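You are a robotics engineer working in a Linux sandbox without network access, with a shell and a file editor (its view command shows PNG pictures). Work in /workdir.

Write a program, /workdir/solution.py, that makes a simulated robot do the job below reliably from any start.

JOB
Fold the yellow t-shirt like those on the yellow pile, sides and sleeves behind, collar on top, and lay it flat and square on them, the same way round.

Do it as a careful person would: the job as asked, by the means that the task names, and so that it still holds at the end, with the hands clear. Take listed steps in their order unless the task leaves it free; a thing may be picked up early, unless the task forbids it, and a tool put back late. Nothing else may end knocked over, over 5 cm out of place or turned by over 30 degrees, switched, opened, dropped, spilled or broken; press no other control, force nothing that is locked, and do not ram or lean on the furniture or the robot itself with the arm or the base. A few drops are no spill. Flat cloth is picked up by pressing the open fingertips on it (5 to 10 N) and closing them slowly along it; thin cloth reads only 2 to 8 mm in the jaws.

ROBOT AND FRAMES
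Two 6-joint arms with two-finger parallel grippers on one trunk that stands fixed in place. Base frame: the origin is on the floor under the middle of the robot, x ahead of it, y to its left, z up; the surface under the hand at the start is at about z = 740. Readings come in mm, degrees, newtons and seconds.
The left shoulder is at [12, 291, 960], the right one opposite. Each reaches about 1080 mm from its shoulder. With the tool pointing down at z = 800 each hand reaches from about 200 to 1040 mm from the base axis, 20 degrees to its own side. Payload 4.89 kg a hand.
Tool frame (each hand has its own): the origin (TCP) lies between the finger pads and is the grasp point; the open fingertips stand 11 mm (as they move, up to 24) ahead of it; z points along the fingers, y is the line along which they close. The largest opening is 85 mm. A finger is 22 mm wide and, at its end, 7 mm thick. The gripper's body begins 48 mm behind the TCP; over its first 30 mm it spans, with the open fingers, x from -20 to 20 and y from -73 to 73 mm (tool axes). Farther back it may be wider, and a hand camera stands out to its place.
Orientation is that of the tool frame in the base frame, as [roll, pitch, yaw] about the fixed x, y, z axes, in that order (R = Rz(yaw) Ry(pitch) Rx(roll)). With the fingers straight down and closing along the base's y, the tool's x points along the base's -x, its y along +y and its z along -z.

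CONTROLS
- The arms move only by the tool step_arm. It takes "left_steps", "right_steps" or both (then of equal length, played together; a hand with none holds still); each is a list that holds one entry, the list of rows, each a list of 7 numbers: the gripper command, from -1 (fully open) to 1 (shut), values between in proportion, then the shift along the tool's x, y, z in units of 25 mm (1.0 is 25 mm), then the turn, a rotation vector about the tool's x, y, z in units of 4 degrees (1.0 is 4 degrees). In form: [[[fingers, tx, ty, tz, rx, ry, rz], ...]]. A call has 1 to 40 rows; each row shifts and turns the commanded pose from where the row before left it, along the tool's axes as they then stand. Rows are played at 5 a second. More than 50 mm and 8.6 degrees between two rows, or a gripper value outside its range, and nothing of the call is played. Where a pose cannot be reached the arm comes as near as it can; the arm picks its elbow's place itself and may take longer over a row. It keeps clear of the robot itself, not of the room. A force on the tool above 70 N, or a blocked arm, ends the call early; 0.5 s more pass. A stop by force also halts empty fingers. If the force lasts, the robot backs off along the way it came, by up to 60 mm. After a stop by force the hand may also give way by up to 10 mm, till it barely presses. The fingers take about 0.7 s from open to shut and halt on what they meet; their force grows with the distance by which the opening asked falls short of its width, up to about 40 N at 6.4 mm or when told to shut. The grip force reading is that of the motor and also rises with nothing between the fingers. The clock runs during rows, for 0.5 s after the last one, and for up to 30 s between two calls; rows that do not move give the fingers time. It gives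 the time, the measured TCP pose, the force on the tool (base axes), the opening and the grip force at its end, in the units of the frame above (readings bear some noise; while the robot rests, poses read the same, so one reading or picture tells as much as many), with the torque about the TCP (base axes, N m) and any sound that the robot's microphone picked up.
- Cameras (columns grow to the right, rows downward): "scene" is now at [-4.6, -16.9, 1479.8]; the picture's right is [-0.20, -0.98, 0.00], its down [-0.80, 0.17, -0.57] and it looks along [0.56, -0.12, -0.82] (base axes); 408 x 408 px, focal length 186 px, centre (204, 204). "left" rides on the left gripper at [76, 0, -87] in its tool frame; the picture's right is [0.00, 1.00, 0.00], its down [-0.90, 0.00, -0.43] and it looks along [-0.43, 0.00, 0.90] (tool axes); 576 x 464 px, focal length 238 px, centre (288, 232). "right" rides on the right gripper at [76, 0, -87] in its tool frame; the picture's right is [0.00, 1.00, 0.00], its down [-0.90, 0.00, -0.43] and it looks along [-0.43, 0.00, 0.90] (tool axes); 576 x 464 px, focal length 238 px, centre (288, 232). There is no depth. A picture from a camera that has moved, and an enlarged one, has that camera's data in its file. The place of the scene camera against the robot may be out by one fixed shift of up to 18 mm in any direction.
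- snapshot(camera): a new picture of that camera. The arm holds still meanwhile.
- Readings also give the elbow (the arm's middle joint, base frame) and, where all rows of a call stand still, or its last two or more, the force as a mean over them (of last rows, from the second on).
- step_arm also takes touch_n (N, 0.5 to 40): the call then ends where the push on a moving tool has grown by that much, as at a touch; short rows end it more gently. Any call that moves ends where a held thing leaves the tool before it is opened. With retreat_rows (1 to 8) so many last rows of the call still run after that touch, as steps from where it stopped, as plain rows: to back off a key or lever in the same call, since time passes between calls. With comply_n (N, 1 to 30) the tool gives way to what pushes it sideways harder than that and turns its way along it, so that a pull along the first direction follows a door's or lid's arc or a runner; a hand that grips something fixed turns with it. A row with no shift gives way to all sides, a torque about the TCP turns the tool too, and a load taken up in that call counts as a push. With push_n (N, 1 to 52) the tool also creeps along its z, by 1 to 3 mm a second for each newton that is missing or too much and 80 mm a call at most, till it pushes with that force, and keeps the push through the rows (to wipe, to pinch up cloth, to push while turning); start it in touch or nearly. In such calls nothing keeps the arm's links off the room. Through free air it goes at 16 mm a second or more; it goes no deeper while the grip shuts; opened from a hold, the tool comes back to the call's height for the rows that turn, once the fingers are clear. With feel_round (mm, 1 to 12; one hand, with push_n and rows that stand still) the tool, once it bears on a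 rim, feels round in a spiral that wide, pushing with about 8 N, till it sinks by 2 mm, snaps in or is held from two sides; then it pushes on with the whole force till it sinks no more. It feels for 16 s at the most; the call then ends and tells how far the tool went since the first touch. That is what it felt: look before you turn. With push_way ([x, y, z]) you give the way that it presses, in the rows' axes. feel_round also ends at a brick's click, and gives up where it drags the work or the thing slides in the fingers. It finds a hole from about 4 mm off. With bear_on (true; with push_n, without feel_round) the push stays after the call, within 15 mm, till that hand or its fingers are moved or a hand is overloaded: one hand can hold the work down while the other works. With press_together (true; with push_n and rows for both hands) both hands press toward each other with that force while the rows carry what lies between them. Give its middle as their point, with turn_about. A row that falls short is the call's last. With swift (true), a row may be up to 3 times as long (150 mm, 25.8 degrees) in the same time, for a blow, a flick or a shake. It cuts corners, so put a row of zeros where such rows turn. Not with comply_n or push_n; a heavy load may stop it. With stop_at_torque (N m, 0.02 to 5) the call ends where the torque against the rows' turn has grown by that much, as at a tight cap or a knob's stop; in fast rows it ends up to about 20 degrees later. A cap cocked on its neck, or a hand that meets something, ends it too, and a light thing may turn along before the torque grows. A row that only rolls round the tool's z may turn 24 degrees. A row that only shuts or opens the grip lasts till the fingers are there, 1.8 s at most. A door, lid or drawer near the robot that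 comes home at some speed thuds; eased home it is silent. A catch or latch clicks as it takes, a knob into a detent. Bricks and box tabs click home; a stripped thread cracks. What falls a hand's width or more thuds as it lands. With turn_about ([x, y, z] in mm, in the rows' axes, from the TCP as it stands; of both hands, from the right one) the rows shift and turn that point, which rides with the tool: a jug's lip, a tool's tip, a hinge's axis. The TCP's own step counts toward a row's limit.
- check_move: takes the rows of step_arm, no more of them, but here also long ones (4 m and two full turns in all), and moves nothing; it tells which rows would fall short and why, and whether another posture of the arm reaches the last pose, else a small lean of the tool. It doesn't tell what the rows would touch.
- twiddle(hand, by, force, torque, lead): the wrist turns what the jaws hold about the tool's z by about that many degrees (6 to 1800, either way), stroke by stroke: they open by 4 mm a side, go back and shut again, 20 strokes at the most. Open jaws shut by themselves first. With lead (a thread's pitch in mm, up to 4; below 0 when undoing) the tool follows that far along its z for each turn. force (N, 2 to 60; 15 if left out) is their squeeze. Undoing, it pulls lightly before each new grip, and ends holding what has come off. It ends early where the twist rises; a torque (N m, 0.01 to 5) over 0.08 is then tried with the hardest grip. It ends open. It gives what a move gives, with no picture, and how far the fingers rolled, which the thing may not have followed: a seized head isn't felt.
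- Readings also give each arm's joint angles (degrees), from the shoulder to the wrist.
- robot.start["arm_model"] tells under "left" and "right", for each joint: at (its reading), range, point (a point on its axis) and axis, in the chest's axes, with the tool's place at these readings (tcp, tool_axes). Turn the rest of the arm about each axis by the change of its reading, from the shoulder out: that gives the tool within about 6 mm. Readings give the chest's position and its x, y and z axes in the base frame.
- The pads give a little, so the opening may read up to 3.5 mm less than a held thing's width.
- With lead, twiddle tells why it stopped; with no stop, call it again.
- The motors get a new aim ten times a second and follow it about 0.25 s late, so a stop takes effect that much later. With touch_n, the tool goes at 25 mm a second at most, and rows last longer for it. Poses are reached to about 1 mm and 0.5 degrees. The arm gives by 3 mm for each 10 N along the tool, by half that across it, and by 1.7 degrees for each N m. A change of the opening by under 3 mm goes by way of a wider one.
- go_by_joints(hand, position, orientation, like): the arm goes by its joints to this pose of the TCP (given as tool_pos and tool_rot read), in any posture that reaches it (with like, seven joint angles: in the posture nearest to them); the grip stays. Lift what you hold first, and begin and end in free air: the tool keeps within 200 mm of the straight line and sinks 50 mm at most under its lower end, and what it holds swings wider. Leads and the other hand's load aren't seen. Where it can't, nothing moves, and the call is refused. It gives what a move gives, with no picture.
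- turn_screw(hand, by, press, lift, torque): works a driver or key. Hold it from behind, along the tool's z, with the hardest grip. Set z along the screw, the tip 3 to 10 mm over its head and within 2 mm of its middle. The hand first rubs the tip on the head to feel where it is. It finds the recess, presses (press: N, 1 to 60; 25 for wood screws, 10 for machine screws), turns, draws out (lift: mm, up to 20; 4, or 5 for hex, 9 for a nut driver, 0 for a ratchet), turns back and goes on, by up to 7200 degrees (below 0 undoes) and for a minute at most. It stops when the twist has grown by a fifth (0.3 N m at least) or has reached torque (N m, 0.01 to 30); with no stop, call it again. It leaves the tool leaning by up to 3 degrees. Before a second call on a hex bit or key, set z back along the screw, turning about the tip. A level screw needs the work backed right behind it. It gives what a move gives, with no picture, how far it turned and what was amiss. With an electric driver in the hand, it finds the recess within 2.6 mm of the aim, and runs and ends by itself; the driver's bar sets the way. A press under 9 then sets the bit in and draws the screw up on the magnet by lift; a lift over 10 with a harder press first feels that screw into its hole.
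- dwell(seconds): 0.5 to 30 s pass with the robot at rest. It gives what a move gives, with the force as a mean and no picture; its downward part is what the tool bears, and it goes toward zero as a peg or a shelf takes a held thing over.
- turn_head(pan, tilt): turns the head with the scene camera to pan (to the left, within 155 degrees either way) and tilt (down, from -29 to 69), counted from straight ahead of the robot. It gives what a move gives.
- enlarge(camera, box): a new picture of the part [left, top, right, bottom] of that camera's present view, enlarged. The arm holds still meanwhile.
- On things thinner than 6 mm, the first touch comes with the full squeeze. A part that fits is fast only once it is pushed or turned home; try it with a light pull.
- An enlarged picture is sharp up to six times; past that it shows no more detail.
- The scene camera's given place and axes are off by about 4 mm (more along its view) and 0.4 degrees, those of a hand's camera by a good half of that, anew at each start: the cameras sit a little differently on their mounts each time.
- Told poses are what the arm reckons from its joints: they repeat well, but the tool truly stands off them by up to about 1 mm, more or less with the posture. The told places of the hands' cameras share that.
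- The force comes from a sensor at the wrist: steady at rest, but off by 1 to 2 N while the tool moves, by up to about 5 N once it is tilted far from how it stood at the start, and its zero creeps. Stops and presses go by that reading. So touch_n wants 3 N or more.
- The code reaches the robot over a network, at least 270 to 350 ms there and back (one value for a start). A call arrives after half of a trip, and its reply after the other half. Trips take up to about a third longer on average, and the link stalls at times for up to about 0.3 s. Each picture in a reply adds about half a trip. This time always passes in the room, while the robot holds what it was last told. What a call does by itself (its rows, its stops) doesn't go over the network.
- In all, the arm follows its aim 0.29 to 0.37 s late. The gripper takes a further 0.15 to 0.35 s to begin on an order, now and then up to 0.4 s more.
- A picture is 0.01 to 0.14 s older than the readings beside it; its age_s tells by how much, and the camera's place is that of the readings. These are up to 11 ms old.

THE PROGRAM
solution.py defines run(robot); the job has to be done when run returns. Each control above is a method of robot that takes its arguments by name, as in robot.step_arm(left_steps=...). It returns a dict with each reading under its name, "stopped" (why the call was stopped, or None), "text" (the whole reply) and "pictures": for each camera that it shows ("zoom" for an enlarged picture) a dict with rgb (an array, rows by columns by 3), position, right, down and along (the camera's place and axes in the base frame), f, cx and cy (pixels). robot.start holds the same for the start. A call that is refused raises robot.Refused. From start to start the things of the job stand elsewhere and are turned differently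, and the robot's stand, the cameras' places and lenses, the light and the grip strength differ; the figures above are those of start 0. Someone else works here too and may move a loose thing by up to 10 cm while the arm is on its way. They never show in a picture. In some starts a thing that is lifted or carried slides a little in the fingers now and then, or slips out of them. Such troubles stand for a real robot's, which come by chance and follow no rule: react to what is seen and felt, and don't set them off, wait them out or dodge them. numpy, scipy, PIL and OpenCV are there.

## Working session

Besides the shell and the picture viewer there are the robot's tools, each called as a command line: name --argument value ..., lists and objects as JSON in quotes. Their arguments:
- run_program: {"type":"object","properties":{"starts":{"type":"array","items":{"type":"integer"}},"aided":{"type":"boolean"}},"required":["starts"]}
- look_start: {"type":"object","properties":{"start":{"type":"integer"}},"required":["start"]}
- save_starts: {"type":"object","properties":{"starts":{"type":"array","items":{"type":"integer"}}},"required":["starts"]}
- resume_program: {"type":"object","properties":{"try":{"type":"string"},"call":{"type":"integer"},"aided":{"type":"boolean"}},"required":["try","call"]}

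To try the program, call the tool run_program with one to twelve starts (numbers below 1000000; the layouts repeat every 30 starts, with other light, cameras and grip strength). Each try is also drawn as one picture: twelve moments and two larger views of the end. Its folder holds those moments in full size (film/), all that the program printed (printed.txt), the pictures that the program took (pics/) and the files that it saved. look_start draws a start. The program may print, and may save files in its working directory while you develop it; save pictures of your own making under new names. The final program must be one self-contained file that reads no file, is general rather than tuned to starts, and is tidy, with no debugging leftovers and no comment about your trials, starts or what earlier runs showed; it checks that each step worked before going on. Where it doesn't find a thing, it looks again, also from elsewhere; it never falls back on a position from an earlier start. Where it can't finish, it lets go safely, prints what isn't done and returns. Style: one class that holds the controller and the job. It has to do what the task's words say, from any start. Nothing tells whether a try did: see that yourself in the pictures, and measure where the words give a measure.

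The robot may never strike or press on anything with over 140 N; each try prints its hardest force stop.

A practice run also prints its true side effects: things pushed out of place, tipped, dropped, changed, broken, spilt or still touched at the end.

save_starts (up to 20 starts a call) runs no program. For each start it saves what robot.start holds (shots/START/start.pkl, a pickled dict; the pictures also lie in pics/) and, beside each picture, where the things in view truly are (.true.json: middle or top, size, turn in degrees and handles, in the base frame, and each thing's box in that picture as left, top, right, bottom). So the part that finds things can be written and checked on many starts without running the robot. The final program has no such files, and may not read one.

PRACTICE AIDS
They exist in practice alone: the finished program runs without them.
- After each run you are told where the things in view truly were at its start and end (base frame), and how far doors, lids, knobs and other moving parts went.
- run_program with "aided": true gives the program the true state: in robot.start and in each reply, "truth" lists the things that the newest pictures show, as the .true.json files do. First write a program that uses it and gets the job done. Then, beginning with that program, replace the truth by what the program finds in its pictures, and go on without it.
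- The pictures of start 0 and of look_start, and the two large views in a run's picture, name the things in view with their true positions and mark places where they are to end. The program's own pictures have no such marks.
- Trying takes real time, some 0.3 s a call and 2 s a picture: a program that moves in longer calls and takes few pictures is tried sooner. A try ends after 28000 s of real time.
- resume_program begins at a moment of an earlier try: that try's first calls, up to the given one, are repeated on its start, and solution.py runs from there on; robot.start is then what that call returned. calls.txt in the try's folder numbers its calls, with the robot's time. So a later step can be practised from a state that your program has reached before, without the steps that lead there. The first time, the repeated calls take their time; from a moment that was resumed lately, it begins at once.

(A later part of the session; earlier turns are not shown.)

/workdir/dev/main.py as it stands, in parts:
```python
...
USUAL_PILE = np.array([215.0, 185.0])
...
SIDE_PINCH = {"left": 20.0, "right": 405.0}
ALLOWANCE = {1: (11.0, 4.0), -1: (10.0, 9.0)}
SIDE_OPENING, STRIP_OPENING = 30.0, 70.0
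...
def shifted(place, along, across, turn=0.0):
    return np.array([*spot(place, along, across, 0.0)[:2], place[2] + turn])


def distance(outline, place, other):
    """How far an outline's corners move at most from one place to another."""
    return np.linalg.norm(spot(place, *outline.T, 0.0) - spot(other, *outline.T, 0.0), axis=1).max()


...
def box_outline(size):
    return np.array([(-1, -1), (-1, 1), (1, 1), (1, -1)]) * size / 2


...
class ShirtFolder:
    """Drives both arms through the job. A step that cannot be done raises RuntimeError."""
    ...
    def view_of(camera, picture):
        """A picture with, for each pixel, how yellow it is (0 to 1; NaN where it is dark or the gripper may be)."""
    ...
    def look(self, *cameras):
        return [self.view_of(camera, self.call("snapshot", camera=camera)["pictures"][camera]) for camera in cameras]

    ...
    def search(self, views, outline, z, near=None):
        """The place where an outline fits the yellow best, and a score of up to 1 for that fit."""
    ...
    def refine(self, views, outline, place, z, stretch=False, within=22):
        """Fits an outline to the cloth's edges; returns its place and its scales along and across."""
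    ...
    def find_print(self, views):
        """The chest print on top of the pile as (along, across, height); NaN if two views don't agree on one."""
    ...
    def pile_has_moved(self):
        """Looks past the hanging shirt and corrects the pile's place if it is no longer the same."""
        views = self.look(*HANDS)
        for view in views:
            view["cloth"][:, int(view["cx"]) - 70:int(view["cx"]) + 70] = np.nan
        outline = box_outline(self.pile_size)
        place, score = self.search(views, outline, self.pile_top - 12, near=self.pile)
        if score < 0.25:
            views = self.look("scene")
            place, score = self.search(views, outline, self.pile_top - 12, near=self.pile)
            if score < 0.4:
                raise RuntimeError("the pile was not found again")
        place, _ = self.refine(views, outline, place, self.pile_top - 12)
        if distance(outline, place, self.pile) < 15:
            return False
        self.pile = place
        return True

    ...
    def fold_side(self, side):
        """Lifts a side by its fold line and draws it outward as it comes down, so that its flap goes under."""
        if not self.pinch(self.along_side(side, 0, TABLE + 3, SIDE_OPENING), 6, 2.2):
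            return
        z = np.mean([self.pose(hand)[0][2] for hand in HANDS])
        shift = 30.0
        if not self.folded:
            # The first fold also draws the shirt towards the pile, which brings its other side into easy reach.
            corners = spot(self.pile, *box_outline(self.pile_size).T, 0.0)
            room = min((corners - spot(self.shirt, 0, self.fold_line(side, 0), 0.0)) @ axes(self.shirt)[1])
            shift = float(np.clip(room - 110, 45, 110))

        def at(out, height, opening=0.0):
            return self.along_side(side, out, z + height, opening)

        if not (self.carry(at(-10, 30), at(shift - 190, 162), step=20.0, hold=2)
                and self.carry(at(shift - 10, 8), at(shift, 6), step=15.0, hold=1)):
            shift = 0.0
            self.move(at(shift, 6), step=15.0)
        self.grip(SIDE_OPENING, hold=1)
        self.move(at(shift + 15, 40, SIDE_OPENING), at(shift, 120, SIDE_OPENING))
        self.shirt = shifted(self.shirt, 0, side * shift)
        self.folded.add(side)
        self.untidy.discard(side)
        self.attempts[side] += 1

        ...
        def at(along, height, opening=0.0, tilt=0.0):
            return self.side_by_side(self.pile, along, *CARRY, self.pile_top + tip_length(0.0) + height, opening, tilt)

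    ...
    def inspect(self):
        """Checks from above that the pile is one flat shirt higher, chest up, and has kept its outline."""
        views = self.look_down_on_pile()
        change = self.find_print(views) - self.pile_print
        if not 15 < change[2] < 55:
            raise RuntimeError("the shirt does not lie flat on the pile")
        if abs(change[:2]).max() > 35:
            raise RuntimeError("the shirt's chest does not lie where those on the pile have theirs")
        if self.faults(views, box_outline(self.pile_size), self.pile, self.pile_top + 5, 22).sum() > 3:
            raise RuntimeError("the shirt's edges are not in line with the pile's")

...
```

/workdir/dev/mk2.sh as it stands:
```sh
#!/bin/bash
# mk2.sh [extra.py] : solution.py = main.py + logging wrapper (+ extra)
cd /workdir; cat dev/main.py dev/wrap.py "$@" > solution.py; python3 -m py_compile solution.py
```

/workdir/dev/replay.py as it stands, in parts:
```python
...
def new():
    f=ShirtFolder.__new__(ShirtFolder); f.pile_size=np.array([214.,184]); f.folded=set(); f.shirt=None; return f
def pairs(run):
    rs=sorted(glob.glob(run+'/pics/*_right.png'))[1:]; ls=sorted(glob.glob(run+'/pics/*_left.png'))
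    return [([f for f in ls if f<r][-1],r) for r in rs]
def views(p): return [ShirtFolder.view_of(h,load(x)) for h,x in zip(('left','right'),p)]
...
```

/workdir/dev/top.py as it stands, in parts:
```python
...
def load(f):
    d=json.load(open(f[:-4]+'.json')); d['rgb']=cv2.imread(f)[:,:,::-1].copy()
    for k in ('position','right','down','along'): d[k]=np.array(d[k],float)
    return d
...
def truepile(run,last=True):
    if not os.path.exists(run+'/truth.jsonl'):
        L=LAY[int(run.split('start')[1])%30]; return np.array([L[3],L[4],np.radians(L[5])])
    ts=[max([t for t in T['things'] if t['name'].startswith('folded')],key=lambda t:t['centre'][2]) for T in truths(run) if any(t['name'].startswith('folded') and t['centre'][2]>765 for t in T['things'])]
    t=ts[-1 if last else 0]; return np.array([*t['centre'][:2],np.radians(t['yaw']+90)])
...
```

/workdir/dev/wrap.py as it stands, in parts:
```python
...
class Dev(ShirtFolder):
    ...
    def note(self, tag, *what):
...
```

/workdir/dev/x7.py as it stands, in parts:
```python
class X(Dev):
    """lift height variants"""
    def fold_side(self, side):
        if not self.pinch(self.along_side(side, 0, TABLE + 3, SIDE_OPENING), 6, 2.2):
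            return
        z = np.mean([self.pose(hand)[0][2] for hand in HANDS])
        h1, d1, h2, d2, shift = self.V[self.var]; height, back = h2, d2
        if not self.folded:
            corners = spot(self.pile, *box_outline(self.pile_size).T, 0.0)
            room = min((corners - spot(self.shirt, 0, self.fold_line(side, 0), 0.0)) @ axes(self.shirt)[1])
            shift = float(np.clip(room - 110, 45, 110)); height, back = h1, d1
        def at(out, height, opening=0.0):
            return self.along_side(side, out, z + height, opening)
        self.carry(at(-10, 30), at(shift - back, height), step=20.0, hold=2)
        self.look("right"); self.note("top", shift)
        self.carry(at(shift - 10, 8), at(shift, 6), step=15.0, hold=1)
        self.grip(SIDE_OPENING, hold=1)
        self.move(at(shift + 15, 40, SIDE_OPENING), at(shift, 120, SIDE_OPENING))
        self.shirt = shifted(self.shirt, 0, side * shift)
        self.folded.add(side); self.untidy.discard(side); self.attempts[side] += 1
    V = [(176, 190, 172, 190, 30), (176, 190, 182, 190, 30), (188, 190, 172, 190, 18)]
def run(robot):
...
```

View /workdir/dev/m.png

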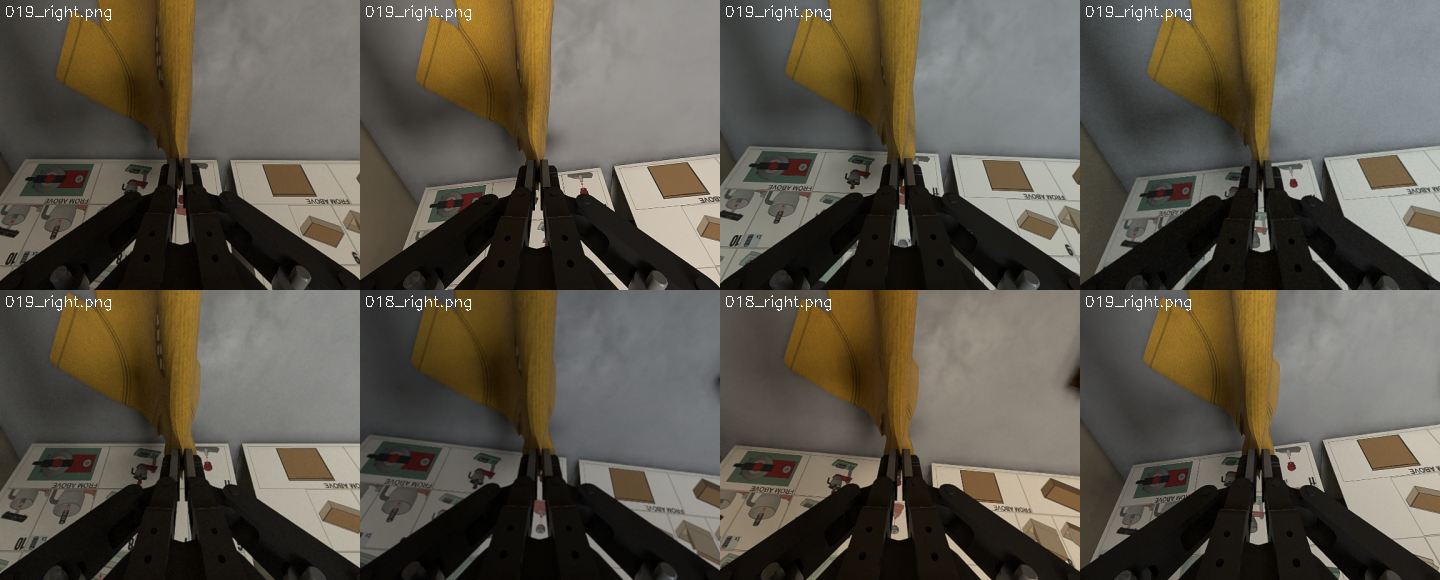

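```bash
cd /workdir && python3 - <<'E'
s=open('dev/x7.py').read()
s=s.replace('V = [(176, 190, 172, 190, 30), (176, 190, 182, 190, 30), (188, 190, 172, 190, 18)]','V = [(162, 190, 162, 174, 14), (162, 190, 162, 162, 2)]').replace('% 3','% 2')
s=s.replace('''        self.look("right"); self.note("top", shift)\n''','')
open('dev/x8.py','w').write(s)
E
dev/mk2.sh dev/x8.py
cd dev && cat > repile.py <<'E'
from replay import *
from top import truepile
R=[]
for run in [r for p in sys.argv[1:] for r in sorted(glob.glob(f'/workdir/runs/{p}*'))]:
    f=new(); t=truepile(run); f.pile=shifted(t,-5,0); f.pile_top=780; ls=sorted(glob.glob(run+'/pics/*_left.png'))
    vs=[ShirtFolder.view_of('left',load(x)) for x in ls[1:3]]; o=box_outline(USUAL_PILE)
    h=f.find_print(vs)[2]; p,sc=f.refine(vs,o,f.pile,h-10,stretch=True); f.pile=p; f.pile_size=USUAL_PILE*sc; f.pile_top=h+8; pr=f.find_print(vs)
    vs=views(pairs(run)[-1])
    for view in vs: view["cloth"][:, int(view["cx"]) - 70:int(view["cx"]) + 70] = np.nan
    o=box_outline(f.pile_size); q,s=f.search(vs,o,f.pile_top-12,near=p); q,_=f.refine(vs,o,q,f.pile_top-12)
    ch=f.find_print([ShirtFolder.view_of('left',load(x)) for x in ls[-2:]])-pr
    R.append((run.split('start')[1],round(distance(o,q,p)),*ch))
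print(' '.join('%s:%d(%d,%d,%d)'%r for r in R))
E
python3 repile.py 021 022 024
```

```text
120:9(16,-10,40) 121:9(8,-8,43) 122:6(16,-10,37) 123:4(12,-6,41) 124:7(13,-3,39) 125:5(14,-3,37) 126:2(11,0,38) 127:4(15,-6,42) 128:7(14,-11,37) 129:6(15,-4,43) 130:4(10,-2,36) 131:5(10,-8,35) 132:6(19,-11,41) 133:4(10,-23,31) 134:7(12,-1,39) 135:8(17,-10,39) 136:6(11,-7,41) 137:3(13,-4,40) 138:5(24,-4,38) 139:6(13,-3,40) 140:6(10,-8,38) 84:6(19,-11,39) 85:14(17,0,38) 86:8(9,-4,43) 87:3(16,-6,41) 88:7(18,-19,35) 89:4(9,-2,40) 90:3(16,-5,42) 91:9(11,-10,42) 92:4(18,-3,39) 93:4(15,-9,43) 94:8(18,-11,42) 95:4(19,-17,39)
```

run_program --starts '[156,157,158,159,160,161,162,163,164,165,166,167]' --aided true

```text
start 156: the program ran to its end; ended at 140 s after 69 calls; force stops 0; side effects: none; picture: runs/025_start156/film.png
truly, at the start (base frame, mm): yellow t-shirt middle [519.0, -224.0, 742.0], its own corners (two of the hem, then the upper outer ends) [[295.0, -48.0, 742.0], [281.0, -380.0, 742.0], [623.0, -481.0, 743.0], [645.0, 23.0, 743.0]], the middle of its top edge [722.0, -233.0, 742.0], 100% lying open; folded yellow t-shirt middle [575.0, 257.0, 771.0], turned -100.0 degrees; folded yellow t-shirt middle [585.0, 255.0, 750.0], turned -103.0 degrees; leaflet middle [882.0, 120.0, 873.0], turned -90.0 degrees; coffee flask middle [570.0, 428.0, 776.0], turned -90.0 degrees; grounds cup middle [657.0, 428.0, 774.0], turned -90.0 degrees; leaflet middle [882.0, -330.0, 873.0], turned -90.0 degrees
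truly, at the end (base frame, mm): yellow t-shirt middle [572.0, 259.0, 796.0], its own corners (two of the hem, then the upper outer ends) [[633.0, 260.0, 783.0], [646.0, 220.0, 785.0], [614.0, 289.0, 797.0], [608.0, 190.0, 798.0]], the middle of its top edge [688.0, 235.0, 783.0], 26% lying open; folded yellow t-shirt middle [575.0, 257.0, 771.0], turned -100.0 degrees; folded yellow t-shirt middle [585.0, 255.0, 750.0], turned -103.0 degrees; leaflet middle [882.0, 120.0, 873.0], turned -90.0 degrees; coffee flask middle [570.0, 428.0, 776.0], turned -90.0 degrees; grounds cup middle [657.0, 428.0, 774.0], turned -90.0 degrees; water tank middle [743.0, 428.0, 787.0], turned -90.0 degrees; drip needle middle [480.0, 477.0, 792.0], turned 90.0 degrees; mesh filter middle [647.0, 515.0, 770.0], turned 90.0 degrees; drip needle middle [480.0, 533.0, 792.0], turned 90.0 degrees; cork funnel middle [560.0, 515.0, 748.0], turned 90.0 degrees; tank lid middle [733.0, 515.0, 748.0], turned 90.0 degrees
Done: the folded shirt lies flat and square on the pile.

start 157: the program ran to its end; ended at 144 s after 69 calls; force stops 0; side effects: none; picture: runs/025_start157/film.png
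truly, at the start (base frame, mm): yellow t-shirt middle [486.0, -213.0, 742.0], its own corners (two of the hem, then the upper outer ends) [[296.0, -1.0, 742.0], [224.0, -326.0, 742.0], [544.0, -484.0, 743.0], [652.0, 9.0, 743.0]], the middle of its top edge [684.0, -257.0, 742.0], 100% lying open; folded yellow t-shirt middle [582.0, 236.0, 771.0], turned -75.0 degrees; leaflet middle [882.0, 120.0, 873.0], turned -90.0 degrees; folded yellow t-shirt middle [592.0, 249.0, 750.0], turned -78.0 degrees
truly, at the end (base frame, mm): yellow t-shirt middle [574.0, 238.0, 796.0], its own corners (two of the hem, then the upper outer ends) [[616.0, 250.0, 783.0], [645.0, 246.0, 791.0], [601.0, 287.0, 798.0], [639.0, 190.0, 796.0]], the middle of its top edge [680.0, 271.0, 784.0], 25% lying open; folded yellow t-shirt middle [582.0, 236.0, 771.0], turned -75.0 degrees; folded yellow t-shirt middle [592.0, 249.0, 750.0], turned -78.0 degrees; leaflet middle [882.0, 120.0, 873.0], turned -90.0 degrees; grounds cup middle [657.0, 428.0, 774.0], turned -90.0 degrees; water tank middle [743.0, 428.0, 787.0], turned -90.0 degrees; leaflet middle [882.0, -330.0, 873.0], turned -90.0 degrees; coffee flask middle [570.0, 428.0, 776.0], turned -90.0 degrees; drip needle middle [480.0, 477.0, 792.0], turned 90.0 degrees; mesh filter middle [647.0, 515.0, 770.0], turned 90.0 degrees; cork funnel middle [560.0, 515.0, 748.0], turned 90.0 degrees; tank lid middle [733.0, 515.0, 748.0], turned 90.0 degrees; drip needle middle [480.0, 533.0, 792.0], turned 90.0 degrees
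Done: the folded shirt lies flat and square on the pile.

start 158: the program ran to its end; ended at 138 s after 69 calls; force stops 0; side effects: none; picture: runs/025_start158/film.png
truly, at the start (base frame, mm): yellow t-shirt middle [512.0, -302.0, 742.0], its own corners (two of the hem, then the upper outer ends) [[288.0, -126.0, 742.0], [274.0, -459.0, 742.0], [617.0, -559.0, 743.0], [637.0, -55.0, 743.0]], the middle of its top edge [715.0, -310.0, 742.0], 100% lying open; folded yellow t-shirt middle [519.0, 115.0, 771.0], turned -72.0 degrees; folded yellow t-shirt middle [528.0, 125.0, 750.0], turned -74.0 degrees
truly, at the end (base frame, mm): yellow t-shirt middle [513.0, 115.0, 797.0], its own corners (two of the hem, then the upper outer ends) [[557.0, 146.0, 783.0], [572.0, 128.0, 784.0], [533.0, 167.0, 804.0], [569.0, 139.0, 797.0]], the middle of its top edge [628.0, 146.0, 782.0], 26% lying open; folded yellow t-shirt middle [519.0, 115.0, 771.0], turned -72.0 degrees; folded yellow t-shirt middle [528.0, 125.0, 750.0], turned -74.0 degrees; coffee flask middle [620.0, 328.0, 776.0], turned -90.0 degrees; drip needle middle [530.0, 377.0, 792.0], turned 90.0 degrees; grounds cup middle [707.0, 328.0, 774.0], turned -90.0 degrees; leaflet middle [932.0, 20.0, 873.0], turned -90.0 degrees; water tank middle [793.0, 328.0, 787.0], turned -90.0 degrees; leaflet middle [932.0, -430.0, 873.0], turned -90.0 degrees; drip needle middle [530.0, 433.0, 792.0], turned 90.0 degrees; cork funnel middle [610.0, 415.0, 748.0], turned 90.0 degrees
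Done: the folded shirt lies flat and square on the pile.

start 159: the program ran to its end; ended at 136 s after 69 calls; force stops 0; side effects: none; picture: runs/025_start159/film.png
truly, at the start (base frame, mm): yellow t-shirt middle [496.0, -228.0, 742.0], its own corners (two of the hem, then the upper outer ends) [[288.0, -32.0, 742.0], [245.0, -363.0, 742.0], [577.0, -493.0, 743.0], [643.0, 8.0, 743.0]], the middle of its top edge [697.0, -254.0, 742.0], 100% lying open; folded yellow t-shirt middle [428.0, 228.0, 771.0], turned -102.0 degrees; folded yellow t-shirt middle [438.0, 226.0, 750.0], turned -105.0 degrees; leaflet middle [882.0, 120.0, 873.0], turned -90.0 degrees; leaflet middle [882.0, -330.0, 873.0], turned -90.0 degrees
truly, at the end (base frame, mm): yellow t-shirt middle [416.0, 229.0, 797.0], its own corners (two of the hem, then the upper outer ends) [[458.0, 216.0, 784.0], [475.0, 204.0, 786.0], [469.0, 247.0, 805.0], [441.0, 187.0, 791.0]], the middle of its top edge [531.0, 199.0, 783.0], 25% lying open; folded yellow t-shirt middle [429.0, 228.0, 771.0], turned -102.0 degrees; folded yellow t-shirt middle [438.0, 226.0, 750.0], turned -105.0 degrees; drip needle middle [480.0, 477.0, 792.0], turned 90.0 degrees; coffee flask middle [570.0, 428.0, 776.0], turned -90.0 degrees; grounds cup middle [657.0, 428.0, 774.0], turned -90.0 degrees; drip needle middle [480.0, 533.0, 792.0], turned 90.0 degrees
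Done: the folded shirt lies flat and square on the pile.

start 160: the program ran to its end; ended at 142 s after 69 calls; force stops 0; side effects: none; picture: runs/025_start160/film.png
truly, at the start (base frame, mm): yellow t-shirt middle [551.0, -188.0, 742.0], its own corners (two of the hem, then the upper outer ends) [[326.0, -14.0, 742.0], [314.0, -346.0, 742.0], [657.0, -444.0, 743.0], [675.0, 60.0, 743.0]], the middle of its top edge [754.0, -195.0, 742.0], 100% lying open; folded yellow t-shirt middle [615.0, 220.0, 771.0], turned -82.0 degrees; folded yellow t-shirt middle [626.0, 230.0, 750.0], turned -84.0 degrees; leaflet middle [932.0, 120.0, 873.0], turned -90.0 degrees; coffee flask middle [620.0, 428.0, 776.0], turned -90.0 degrees
truly, at the end (base frame, mm): yellow t-shirt middle [603.0, 212.0, 797.0], its own corners (two of the hem, then the upper outer ends) [[673.0, 231.0, 783.0], [661.0, 216.0, 793.0], [642.0, 255.0, 801.0], [648.0, 179.0, 792.0]], the middle of its top edge [720.0, 221.0, 783.0], 27% lying open; folded yellow t-shirt middle [615.0, 220.0, 771.0], turned -82.0 degrees; folded yellow t-shirt middle [626.0, 230.0, 750.0], turned -84.0 degrees; leaflet middle [932.0, 120.0, 873.0], turned -90.0 degrees; coffee flask middle [620.0, 428.0, 776.0], turned -90.0 degrees; grounds cup middle [707.0, 428.0, 774.0], turned -90.0 degrees; water tank middle [793.0, 428.0, 787.0], turned -90.0 degrees; leaflet middle [932.0, -330.0, 873.0], turned -90.0 degrees; drip needle middle [530.0, 477.0, 792.0], turned 90.0 degrees
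Done: the folded shirt lies flat and square on the pile.

start 161: the program ran to its end; ended at 136 s after 69 calls; force stops 0; side effects: none; picture: runs/025_start161/film.png
truly, at the start (base frame, mm): yellow t-shirt middle [548.0, -302.0, 742.0], its own corners (two of the hem, then the upper outer ends) [[289.0, -182.0, 742.0], [352.0, -509.0, 742.0], [709.0, -528.0, 743.0], [613.0, -32.0, 743.0]], the middle of its top edge [747.0, -263.0, 742.0], 100% lying open; folded yellow t-shirt middle [594.0, 131.0, 771.0], turned -96.0 degrees; folded yellow t-shirt middle [604.0, 129.0, 750.0], turned -98.0 degrees; leaflet middle [932.0, 20.0, 873.0], turned -90.0 degrees; coffee flask middle [620.0, 328.0, 776.0], turned -90.0 degrees; drip needle middle [530.0, 377.0, 792.0], turned 90.0 degrees; grounds cup middle [707.0, 328.0, 774.0], turned -90.0 degrees
truly, at the end (base frame, mm): yellow t-shirt middle [581.0, 134.0, 796.0], its own corners (two of the hem, then the upper outer ends) [[629.0, 130.0, 783.0], [656.0, 101.0, 786.0], [641.0, 171.0, 800.0], [627.0, 75.0, 792.0]], the middle of its top edge [695.0, 126.0, 783.0], 26% lying open; folded yellow t-shirt middle [595.0, 131.0, 771.0], turned -96.0 degrees; folded yellow t-shirt middle [604.0, 129.0, 750.0], turned -98.0 degrees; leaflet middle [932.0, 20.0, 873.0], turned -90.0 degrees; coffee flask middle [620.0, 328.0, 776.0], turned -90.0 degrees; grounds cup middle [707.0, 328.0, 774.0], turned -90.0 degrees; water tank middle [793.0, 328.0, 787.0], turned -90.0 degrees; drip needle middle [530.0, 377.0, 792.0], turned 90.0 degrees; drip needle middle [530.0, 433.0, 792.0], turned 90.0 degrees
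Done: the folded shirt lies flat and square on the pile.

start 162: the program ran to its end; ended at 146 s after 69 calls; force stops 0; side effects: none; picture: runs/025_start162/film.png
truly, at the start (base frame, mm): yellow t-shirt middle [502.0, -225.0, 742.0], its own corners (two of the hem, then the upper outer ends) [[261.0, -73.0, 742.0], [281.0, -406.0, 742.0], [632.0, -470.0, 743.0], [601.0, 33.0, 743.0]], the middle of its top edge [705.0, -213.0, 742.0], 100% lying open; folded yellow t-shirt middle [580.0, 234.0, 771.0], turned -78.0 degrees; folded yellow t-shirt middle [591.0, 246.0, 750.0], turned -80.0 degrees; leaflet middle [882.0, 120.0, 873.0], turned -90.0 degrees
truly, at the end (base frame, mm): yellow t-shirt middle [570.0, 236.0, 795.0], its own corners (two of the hem, then the upper outer ends) [[656.0, 263.0, 785.0], [636.0, 237.0, 793.0], [593.0, 279.0, 795.0], [609.0, 242.0, 793.0]], the middle of its top edge [684.0, 256.0, 783.0], 26% lying open; folded yellow t-shirt middle [579.0, 234.0, 771.0], turned -78.0 degrees; folded yellow t-shirt middle [590.0, 246.0, 750.0], turned -80.0 degrees; leaflet middle [882.0, 120.0, 873.0], turned -90.0 degrees; grounds cup middle [657.0, 428.0, 774.0], turned -90.0 degrees; water tank middle [743.0, 428.0, 787.0], turned -90.0 degrees; coffee flask middle [570.0, 428.0, 776.0], turned -90.0 degrees; leaflet middle [882.0, -330.0, 873.0], turned -90.0 degrees; drip needle middle [480.0, 477.0, 792.0], turned 90.0 degrees; mesh filter middle [647.0, 515.0, 770.0], turned 90.0 degrees; cork funnel middle [560.0, 515.0, 748.0], turned 90.0 degrees; drip needle middle [480.0, 533.0, 792.0], turned 90.0 degrees; tank lid middle [733.0, 515.0, 748.0], turned 90.0 degrees
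Done: the folded shirt lies flat and square on the pile.

start 163: the program ran to its end; ended at 138 s after 69 calls; force stops 0; side effects: none; picture: runs/025_start163/film.png
truly, at the start (base frame, mm): yellow t-shirt middle [490.0, -221.0, 742.0], its own corners (two of the hem, then the upper outer ends) [[302.0, -7.0, 742.0], [227.0, -331.0, 742.0], [544.0, -493.0, 743.0], [659.0, -2.0, 743.0]], the middle of its top edge [688.0, -267.0, 742.0], 100% lying open; folded yellow t-shirt middle [630.0, 223.0, 771.0], turned -87.0 degrees; folded yellow t-shirt middle [641.0, 229.0, 750.0], turned -89.0 degrees; leaflet middle [882.0, 120.0, 873.0], turned -90.0 degrees
truly, at the end (base frame, mm): yellow t-shirt middle [623.0, 227.0, 797.0], its own corners (two of the hem, then the upper outer ends) [[661.0, 237.0, 784.0], [685.0, 224.0, 785.0], [661.0, 275.0, 800.0], [665.0, 190.0, 792.0]], the middle of its top edge [745.0, 233.0, 781.0], 27% lying open; folded yellow t-shirt middle [630.0, 224.0, 771.0], turned -87.0 degrees; folded yellow t-shirt middle [641.0, 229.0, 750.0], turned -89.0 degrees; leaflet middle [882.0, 120.0, 873.0], turned -90.0 degrees; water tank middle [743.0, 428.0, 787.0], turned -90.0 degrees; grounds cup middle [657.0, 428.0, 774.0], turned -90.0 degrees; leaflet middle [882.0, -330.0, 873.0], turned -90.0 degrees; coffee flask middle [570.0, 428.0, 776.0], turned -90.0 degrees; drip needle middle [480.0, 477.0, 792.0], turned 90.0 degrees; mesh filter middle [647.0, 515.0, 770.0], turned 90.0 degrees
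Done: the folded shirt lies flat and square on the pile.

start 164: the program ran to its end; ended at 135 s after 69 calls; force stops 0; side effects: none; picture: runs/025_start164/film.png
truly, at the start (base frame, mm): yellow t-shirt middle [451.0, -169.0, 742.0], its own corners (two of the hem, then the upper outer ends) [[224.0, 4.0, 742.0], [215.0, -329.0, 742.0], [559.0, -424.0, 743.0], [573.0, 80.0, 743.0]], the middle of its top edge [654.0, -175.0, 742.0], 100% lying open; folded yellow t-shirt middle [544.0, 245.0, 771.0], turned -95.0 degrees; folded yellow t-shirt middle [554.0, 244.0, 750.0], turned -98.0 degrees; leaflet middle [882.0, 120.0, 873.0], turned -90.0 degrees; coffee flask middle [570.0, 428.0, 776.0], turned -90.0 degrees
truly, at the end (base frame, mm): yellow t-shirt middle [544.0, 245.0, 795.0], its own corners (two of the hem, then the upper outer ends) [[624.0, 241.0, 785.0], [619.0, 205.0, 791.0], [583.0, 279.0, 795.0], [590.0, 202.0, 798.0]], the middle of its top edge [659.0, 231.0, 780.0], 27% lying open; folded yellow t-shirt middle [544.0, 246.0, 771.0], turned -95.0 degrees; folded yellow t-shirt middle [554.0, 244.0, 750.0], turned -98.0 degrees; coffee flask middle [570.0, 428.0, 776.0], turned -90.0 degrees; leaflet middle [882.0, 120.0, 873.0], turned -90.0 degrees; grounds cup middle [657.0, 428.0, 774.0], turned -90.0 degrees; water tank middle [743.0, 428.0, 787.0], turned -90.0 degrees; drip needle middle [480.0, 477.0, 792.0], turned 90.0 degrees; drip needle middle [480.0, 533.0, 792.0], turned 90.0 degrees; mesh filter middle [647.0, 515.0, 770.0], turned 90.0 degrees; cork funnel middle [560.0, 515.0, 748.0], turned 90.0 degrees
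Done: the folded shirt lies flat and square on the pile.

start 165: the program ran to its end; ended at 143 s after 69 calls; force stops 0; side effects: none; picture: runs/025_start165/film.png
truly, at the start (base frame, mm): yellow t-shirt middle [512.0, -214.0, 742.0], its own corners (two of the hem, then the upper outer ends) [[303.0, -20.0, 742.0], [262.0, -350.0, 742.0], [595.0, -478.0, 743.0], [657.0, 23.0, 743.0]], the middle of its top edge [713.0, -239.0, 742.0], 100% lying open; folded yellow t-shirt middle [573.0, 238.0, 771.0], turned -117.0 degrees; folded yellow t-shirt middle [582.0, 242.0, 750.0], turned -119.0 degrees; leaflet middle [882.0, 120.0, 873.0], turned -90.0 degrees
truly, at the end (base frame, mm): yellow t-shirt middle [571.0, 247.0, 796.0], its own corners (two of the hem, then the upper outer ends) [[626.0, 229.0, 786.0], [631.0, 170.0, 784.0], [631.0, 271.0, 795.0], [617.0, 183.0, 793.0]], the middle of its top edge [680.0, 187.0, 781.0], 28% lying open; folded yellow t-shirt middle [573.0, 238.0, 771.0], turned -117.0 degrees; folded yellow t-shirt middle [582.0, 242.0, 750.0], turned -119.0 degrees; leaflet middle [882.0, 120.0, 873.0], turned -90.0 degrees; coffee flask middle [570.0, 428.0, 776.0], turned -90.0 degrees; grounds cup middle [657.0, 428.0, 774.0], turned -90.0 degrees; water tank middle [743.0, 428.0, 787.0], turned -90.0 degrees; drip needle middle [480.0, 477.0, 792.0], turned 90.0 degrees; drip needle middle [480.0, 533.0, 792.0], turned 90.0 degrees
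Done: the folded shirt lies flat and square on the pile.

start 166: the program ran to its end; ended at 140 s after 69 calls; force stops 0; side effects: none; picture: runs/025_start166/film.png
truly, at the start (base frame, mm): yellow t-shirt middle [463.0, -179.0, 742.0], its own corners (two of the hem, then the upper outer ends) [[213.0, -43.0, 742.0], [254.0, -373.0, 742.0], [608.0, -415.0, 743.0], [546.0, 86.0, 743.0]], the middle of its top edge [664.0, -154.0, 742.0], 100% lying open; folded yellow t-shirt middle [493.0, 219.0, 771.0], turned -95.0 degrees; folded yellow t-shirt middle [503.0, 217.0, 750.0], turned -97.0 degrees; leaflet middle [882.0, 120.0, 873.0], turned -90.0 degrees; leaflet middle [882.0, -330.0, 873.0], turned -90.0 degrees
truly, at the end (base frame, mm): yellow t-shirt middle [487.0, 219.0, 795.0], its own corners (two of the hem, then the upper outer ends) [[552.0, 222.0, 786.0], [562.0, 203.0, 790.0], [537.0, 261.0, 795.0], [548.0, 167.0, 796.0]], the middle of its top edge [607.0, 198.0, 782.0], 27% lying open; folded yellow t-shirt middle [493.0, 219.0, 771.0], turned -95.0 degrees; folded yellow t-shirt middle [503.0, 217.0, 750.0], turned -97.0 degrees; coffee flask middle [570.0, 428.0, 776.0], turned -90.0 degrees; drip needle middle [480.0, 477.0, 792.0], turned 90.0 degrees; grounds cup middle [657.0, 428.0, 774.0], turned -90.0 degrees; leaflet middle [882.0, 120.0, 873.0], turned -90.0 degrees; water tank middle [743.0, 428.0, 787.0], turned -90.0 degrees; drip needle middle [480.0, 533.0, 792.0], turned 90.0 degrees
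Done: the folded shirt lies flat and square on the pile.

start 167: the program ran to its end; ended at 152 s after 69 calls; force stops 0; side effects: none; picture: runs/025_start167/film.png
truly, at the start (base frame, mm): yellow t-shirt middle [494.0, -220.0, 742.0], its own corners (two of the hem, then the upper outer ends) [[244.0, -84.0, 742.0], [285.0, -414.0, 742.0], [639.0, -456.0, 743.0], [576.0, 44.0, 742.0]], the middle of its top edge [695.0, -195.0, 742.0], 100% lying open; folded yellow t-shirt middle [576.0, 243.0, 771.0], turned -87.0 degrees; folded yellow t-shirt middle [587.0, 249.0, 750.0], turned -89.0 degrees; leaflet middle [882.0, 120.0, 873.0], turned -90.0 degrees
truly, at the end (base frame, mm): yellow t-shirt middle [566.0, 247.0, 796.0], its own corners (two of the hem, then the upper outer ends) [[618.0, 263.0, 783.0], [647.0, 231.0, 787.0], [605.0, 295.0, 802.0], [610.0, 216.0, 795.0]], the middle of its top edge [680.0, 253.0, 783.0], 25% lying open; folded yellow t-shirt middle [576.0, 243.0, 771.0], turned -87.0 degrees; folded yellow t-shirt middle [587.0, 249.0, 750.0], turned -89.0 degrees; leaflet middle [882.0, 120.0, 873.0], turned -90.0 degrees; grounds cup middle [657.0, 428.0, 774.0], turned -90.0 degrees; coffee flask middle [570.0, 428.0, 776.0], turned -90.0 degrees; water tank middle [743.0, 428.0, 787.0], turned -90.0 degrees; drip needle middle [480.0, 477.0, 792.0], turned 90.0 degrees; mesh filter middle [647.0, 515.0, 770.0], turned 90.0 degrees; leaflet middle [882.0, -330.0, 873.0], turned -90.0 degrees; cork funnel middle [560.0, 515.0, 748.0], turned 90.0 degrees; drip needle middle [480.0, 533.0, 792.0], turned 90.0 degrees; tank lid middle [733.0, 515.0, 748.0], turned 90.0 degrees
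Done: the folded shirt lies flat and square on the pile.
```

```bash
cd /workdir && cp dev/main.py solution.py && python3 dev/tips.py 025; cd dev; python3 roll.py 025 | cut -c1-130; python3 ends.py 025 | cut -c1-110
```

```text
025 156 0 | f1 Ltip 338  -60  5 Lhem  13 neck  -4 top 22 | f2 Ltip 347  -74  1 Rtip 348   24  5 hems  11 -16 neck  -2 top 26 | end L -60 R  38 neck 115  -2 box -102 113  87 -83 top 36
025 158 0 | f1 Ltip 344  -48  1 Lhem   9 neck  -5 top 22 | f2 Ltip 357  -62  2 Rtip 350   38  5 hems  14 -16 neck  -4 top 26 | end L   7 R  45 neck 113  -4 box -104 114  91 -85 top 41
025 160 0 | f1 Ltip 344  -61  1 Lhem  14 neck  -2 top 21 | f2 Ltip 350  -72  1 Rtip 345   30  5 hems  16 -18 neck  -3 top 26 | end L -45 R  31 neck 104 -14 box -111  95  82 -101 top 38
025 162 0 | f1 Ltip 345  -52  1 Lhem  12 neck   0 top 21 | f2 Ltip 351  -65  1 Rtip 343   30  5 hems  17 -15 neck  -3 top 26 | end L   2 R  41 neck 107   0 box -110 102  88 -80 top 37
025 164 0 | f1 Ltip 336  -32  1 Lhem   9 neck  -4 top 22 | f2 Ltip 345  -45  1 Rtip 348   28  5 hems  14 -13 neck  -3 top 26 | end L -40 R  36 neck 116  -5 box  -98 110  94 -83 top 37
025 166 0 | f1 Ltip 345  -55  1 Lhem  11 neck  -2 top 21 | f2 Ltip 354  -65  1 Rtip 348   34  5 hems   7 -12 neck  -5 top 25 | end L -47 R  46 neck 115 -11 box -105 109  88 -91 top 36
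025 157 1 | f1 Ltip 342  -61  1 Lhem   9 neck  -3 top 21 | f2 Ltip 350  -75  1 Rtip 350   36  5 hems  -1 -17 neck   1 top 25 | end L -59 R  44 neck 104   8 box -101 111  91 -73 top 39
025 159 1 | f1 Ltip 339  -53  8 Lhem  11 neck  -2 top 22 | f2 Ltip 352  -74  1 Rtip 349   25  5 hems   1 -13 neck  -2 top 26 | end L -38 R  27 neck 106  -7 box -107 101  81 -86 top 41
025 161 1 | f1 Ltip 343  -58  1 Lhem   9 neck   0 top 21 | f2 Ltip 351  -71  1 Rtip 348   32  5 hems   2 -19 neck   2 top 25 | end L -52 R  45 neck 100   5 box -109  97  91 -83 top 37
025 163 1 | f1 Ltip 330  -33  1 Lhem  10 neck  -3 top 21 | f2 Ltip 337  -47  1 Rtip 347   28  5 hems   1 -16 neck  -4 top 26 | end L -36 R  49 neck 115   3 box -103 114  91 -77 top 39
025 165 1 | f1 Ltip 329  -42  1 Lhem  10 neck  -9 top 21 | f2 Ltip 340  -43  1 Rtip 348   34  5 hems   8 -15 neck   0 top 25 | end L -29 R  56 neck 118   3 box -106 118 102 -76 top 34
025 167 1 | f1 Ltip 327  -36  1 Lhem   8 neck   1 top 21 | f2 Ltip 352  -63  1 Rtip 352   43  4 hems   6 -14 neck  -3 top 24 | end L -29 R  50 neck 104   5 box -104 106  91 -80 top 38
025 156 f1 left  88 | strip left  80 right  79 off   -1 | print moved -19 turn -0.5 | widths 165 165 164 159 162
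025 157 f1 left  92 | strip left  79 right  78 off   -0 | print moved  -9 turn  0.3 | widths 154 162 161 157 161
025 158 f1 left  94 | strip left  86 right  79 off   -4 | print moved -23 turn -0.6 | widths 170 175 173 166 170
025 159 f1 left  91 | strip left  82 right  80 off   -1 | print moved  -8 turn -0.5 | widths 166 168 166 161 163
025 160 f1 left  90 | strip left  85 right  79 off   -3 | print moved -23 turn -0.8 | widths 170 172 171 164 162
025 161 f1 left  93 | strip left  81 right  79 off   -1 | print moved -11 turn -0.9 | widths 168 166 164 161 163
025 162 f1 left  95 | strip left  85 right  81 off   -2 | print moved -22 turn  0.0 | widths 171 171 171 166 168
025 163 f1 left  96 | strip left  82 right  78 off   -2 | print moved -13 turn -1.0 | widths 162 163 163 160 160
025 164 f1 left  95 | strip left  82 right  78 off   -2 | print moved -21 turn -0.6 | widths 160 166 167 160 163
025 165 f1 left  97 | strip left  83 right  80 off   -1 | print moved -20 turn -2.0 | widths 165 167 168 164 157
025 166 f1 left  95 | strip left  86 right  83 off   -1 | print moved -22 turn -0.1 | widths 167 169 172 169 171
025 167 f1 left  97 | strip left  82 right  82 off    0 | print moved -12 turn -0.1 | widths 163 163 165 164 169
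025_start156 v 0 along -114 121 across: fold (86, -84) mid (90, -87) shoulder (93, -88) top 36.0
025_start158 v 0 along -113 123 across: fold (86, -86) mid (88, -88) shoulder (93, -87) top 41.0
025_start160 v 0 along -123 113 across: fold (84, -91) mid (84, -100) shoulder (85, -104) top 38.0
025_start162 v 0 along -113 118 across: fold (90, -84) mid (92, -86) shoulder (95, -86) top 37.0
025_start164 v 0 along -104 123 across: fold (83, -85) mid (87, -91) shoulder (91, -91) top 37.0
025_start166 v 0 along -111 122 across: fold (85, -86) mid (90, -91) shoulder (93, -97) top 36.0
025_start157 v 1 along -109 120 across: fold (93, -83) mid (90, -87) shoulder (93, -87) top 39.0
025_start159 v 1 along -123 116 across: fold (86, -87) mid (85, -90) shoulder (86, -92) top 41.0
025_start161 v 1 along -120 120 across: fold (95, -85) mid (94, -88) shoulder (99, -90) top 37.0
025_start163 v 1 along -113 125 across: fold (92, -85) mid (91, -88) shoulder (95, -88) top 39.0
025_start165 v 1 along -116 128 across: fold (92, -84) mid (102, -87) shoulder (104, -87) top 34.0
025_start167 v 1 along -112 119 across: fold (91, -85) mid (95, -88) shoulder (93, -88) top 38.0
```

View /workdir/dev/m.png

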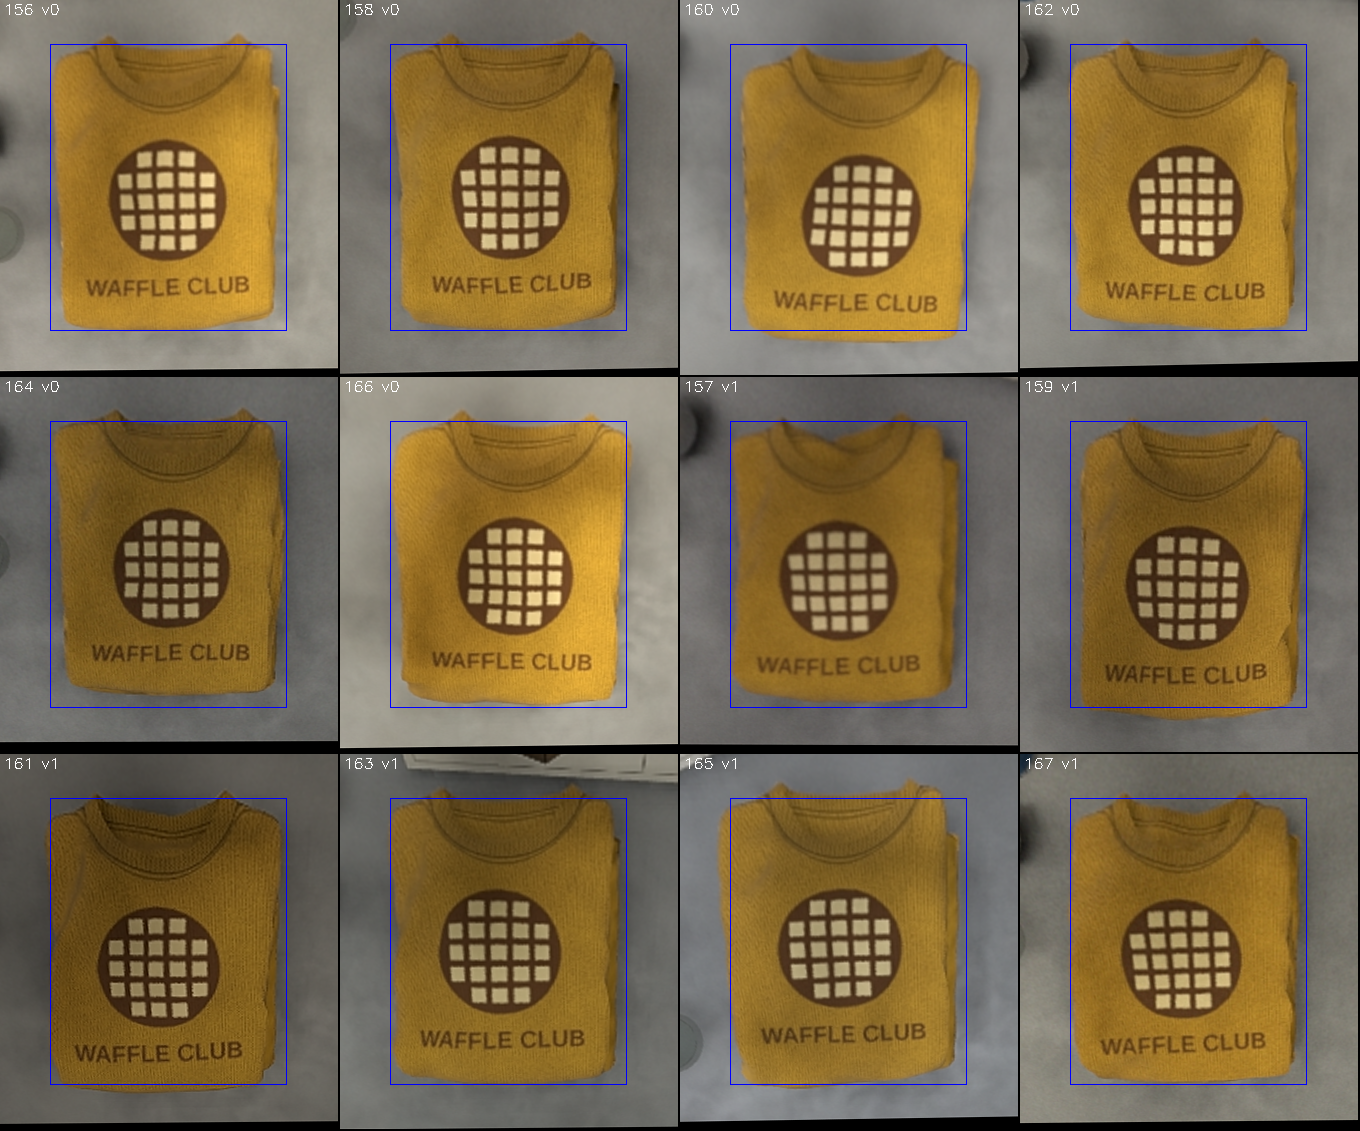

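```bash
cd /workdir && python3 - <<'E'
s=open('dev/main.py').read()
def rep(a,b):
    global s
    assert s.count(a)==1,a
    s=s.replace(a,b)
rep("ALLOWANCE = {1: (11.0, 4.0), -1: (10.0, 9.0)}","ALLOWANCE = {1: (11.0, 4.0), -1: (8.0, 6.0)}")
rep("""        shift = 30.0
        if not self.folded:
            # The first fold also draws the shirt towards the pile, which brings its other side into easy reach.
""","""        shift = 12.0    # just enough to pull the front taut without rolling the opposite fold out
        if not self.folded:
            # The first fold also draws the shirt towards the pile, which brings its other side into easy reach.
""")
rep("at(shift - 190, 162), step=20.0, hold=2)","at(max(shift - 190, -165), 162), step=20.0, hold=2)")
rep("if distance(outline, place, self.pile) < 15:","if distance(outline, place, self.pile) < 20:")
rep("if abs(change[:2]).max() > 35:","if abs(change[0]) > 35 or abs(change[1]) > 20:")
open('dev/main.py','w').write(s)
E
cp dev/main.py solution.py && python3 -m py_compile solution.py && diff dev/main_v2.py solution.py; awk 'length>120' solution.py
```

```text
32c32
< ALLOWANCE = {1: (11.0, 4.0), -1: (10.0, 9.0)}
---
> ALLOWANCE = {1: (11.0, 4.0), -1: (8.0, 6.0)}
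396c396
<         if distance(outline, place, self.pile) < 15:
---
>         if distance(outline, place, self.pile) < 20:
496c496
<         shift = 30.0
---
>         shift = 12.0    # just enough to pull the front taut without rolling the opposite fold out
506c506
<         if not (self.carry(at(-10, 30), at(shift - 190, 162), step=20.0, hold=2)
---
>         if not (self.carry(at(-10, 30), at(max(shift - 190, -165), 162), step=20.0, hold=2)
584c584
<         if abs(change[:2]).max() > 35:
---
>         if abs(change[0]) > 35 or abs(change[1]) > 20:
```

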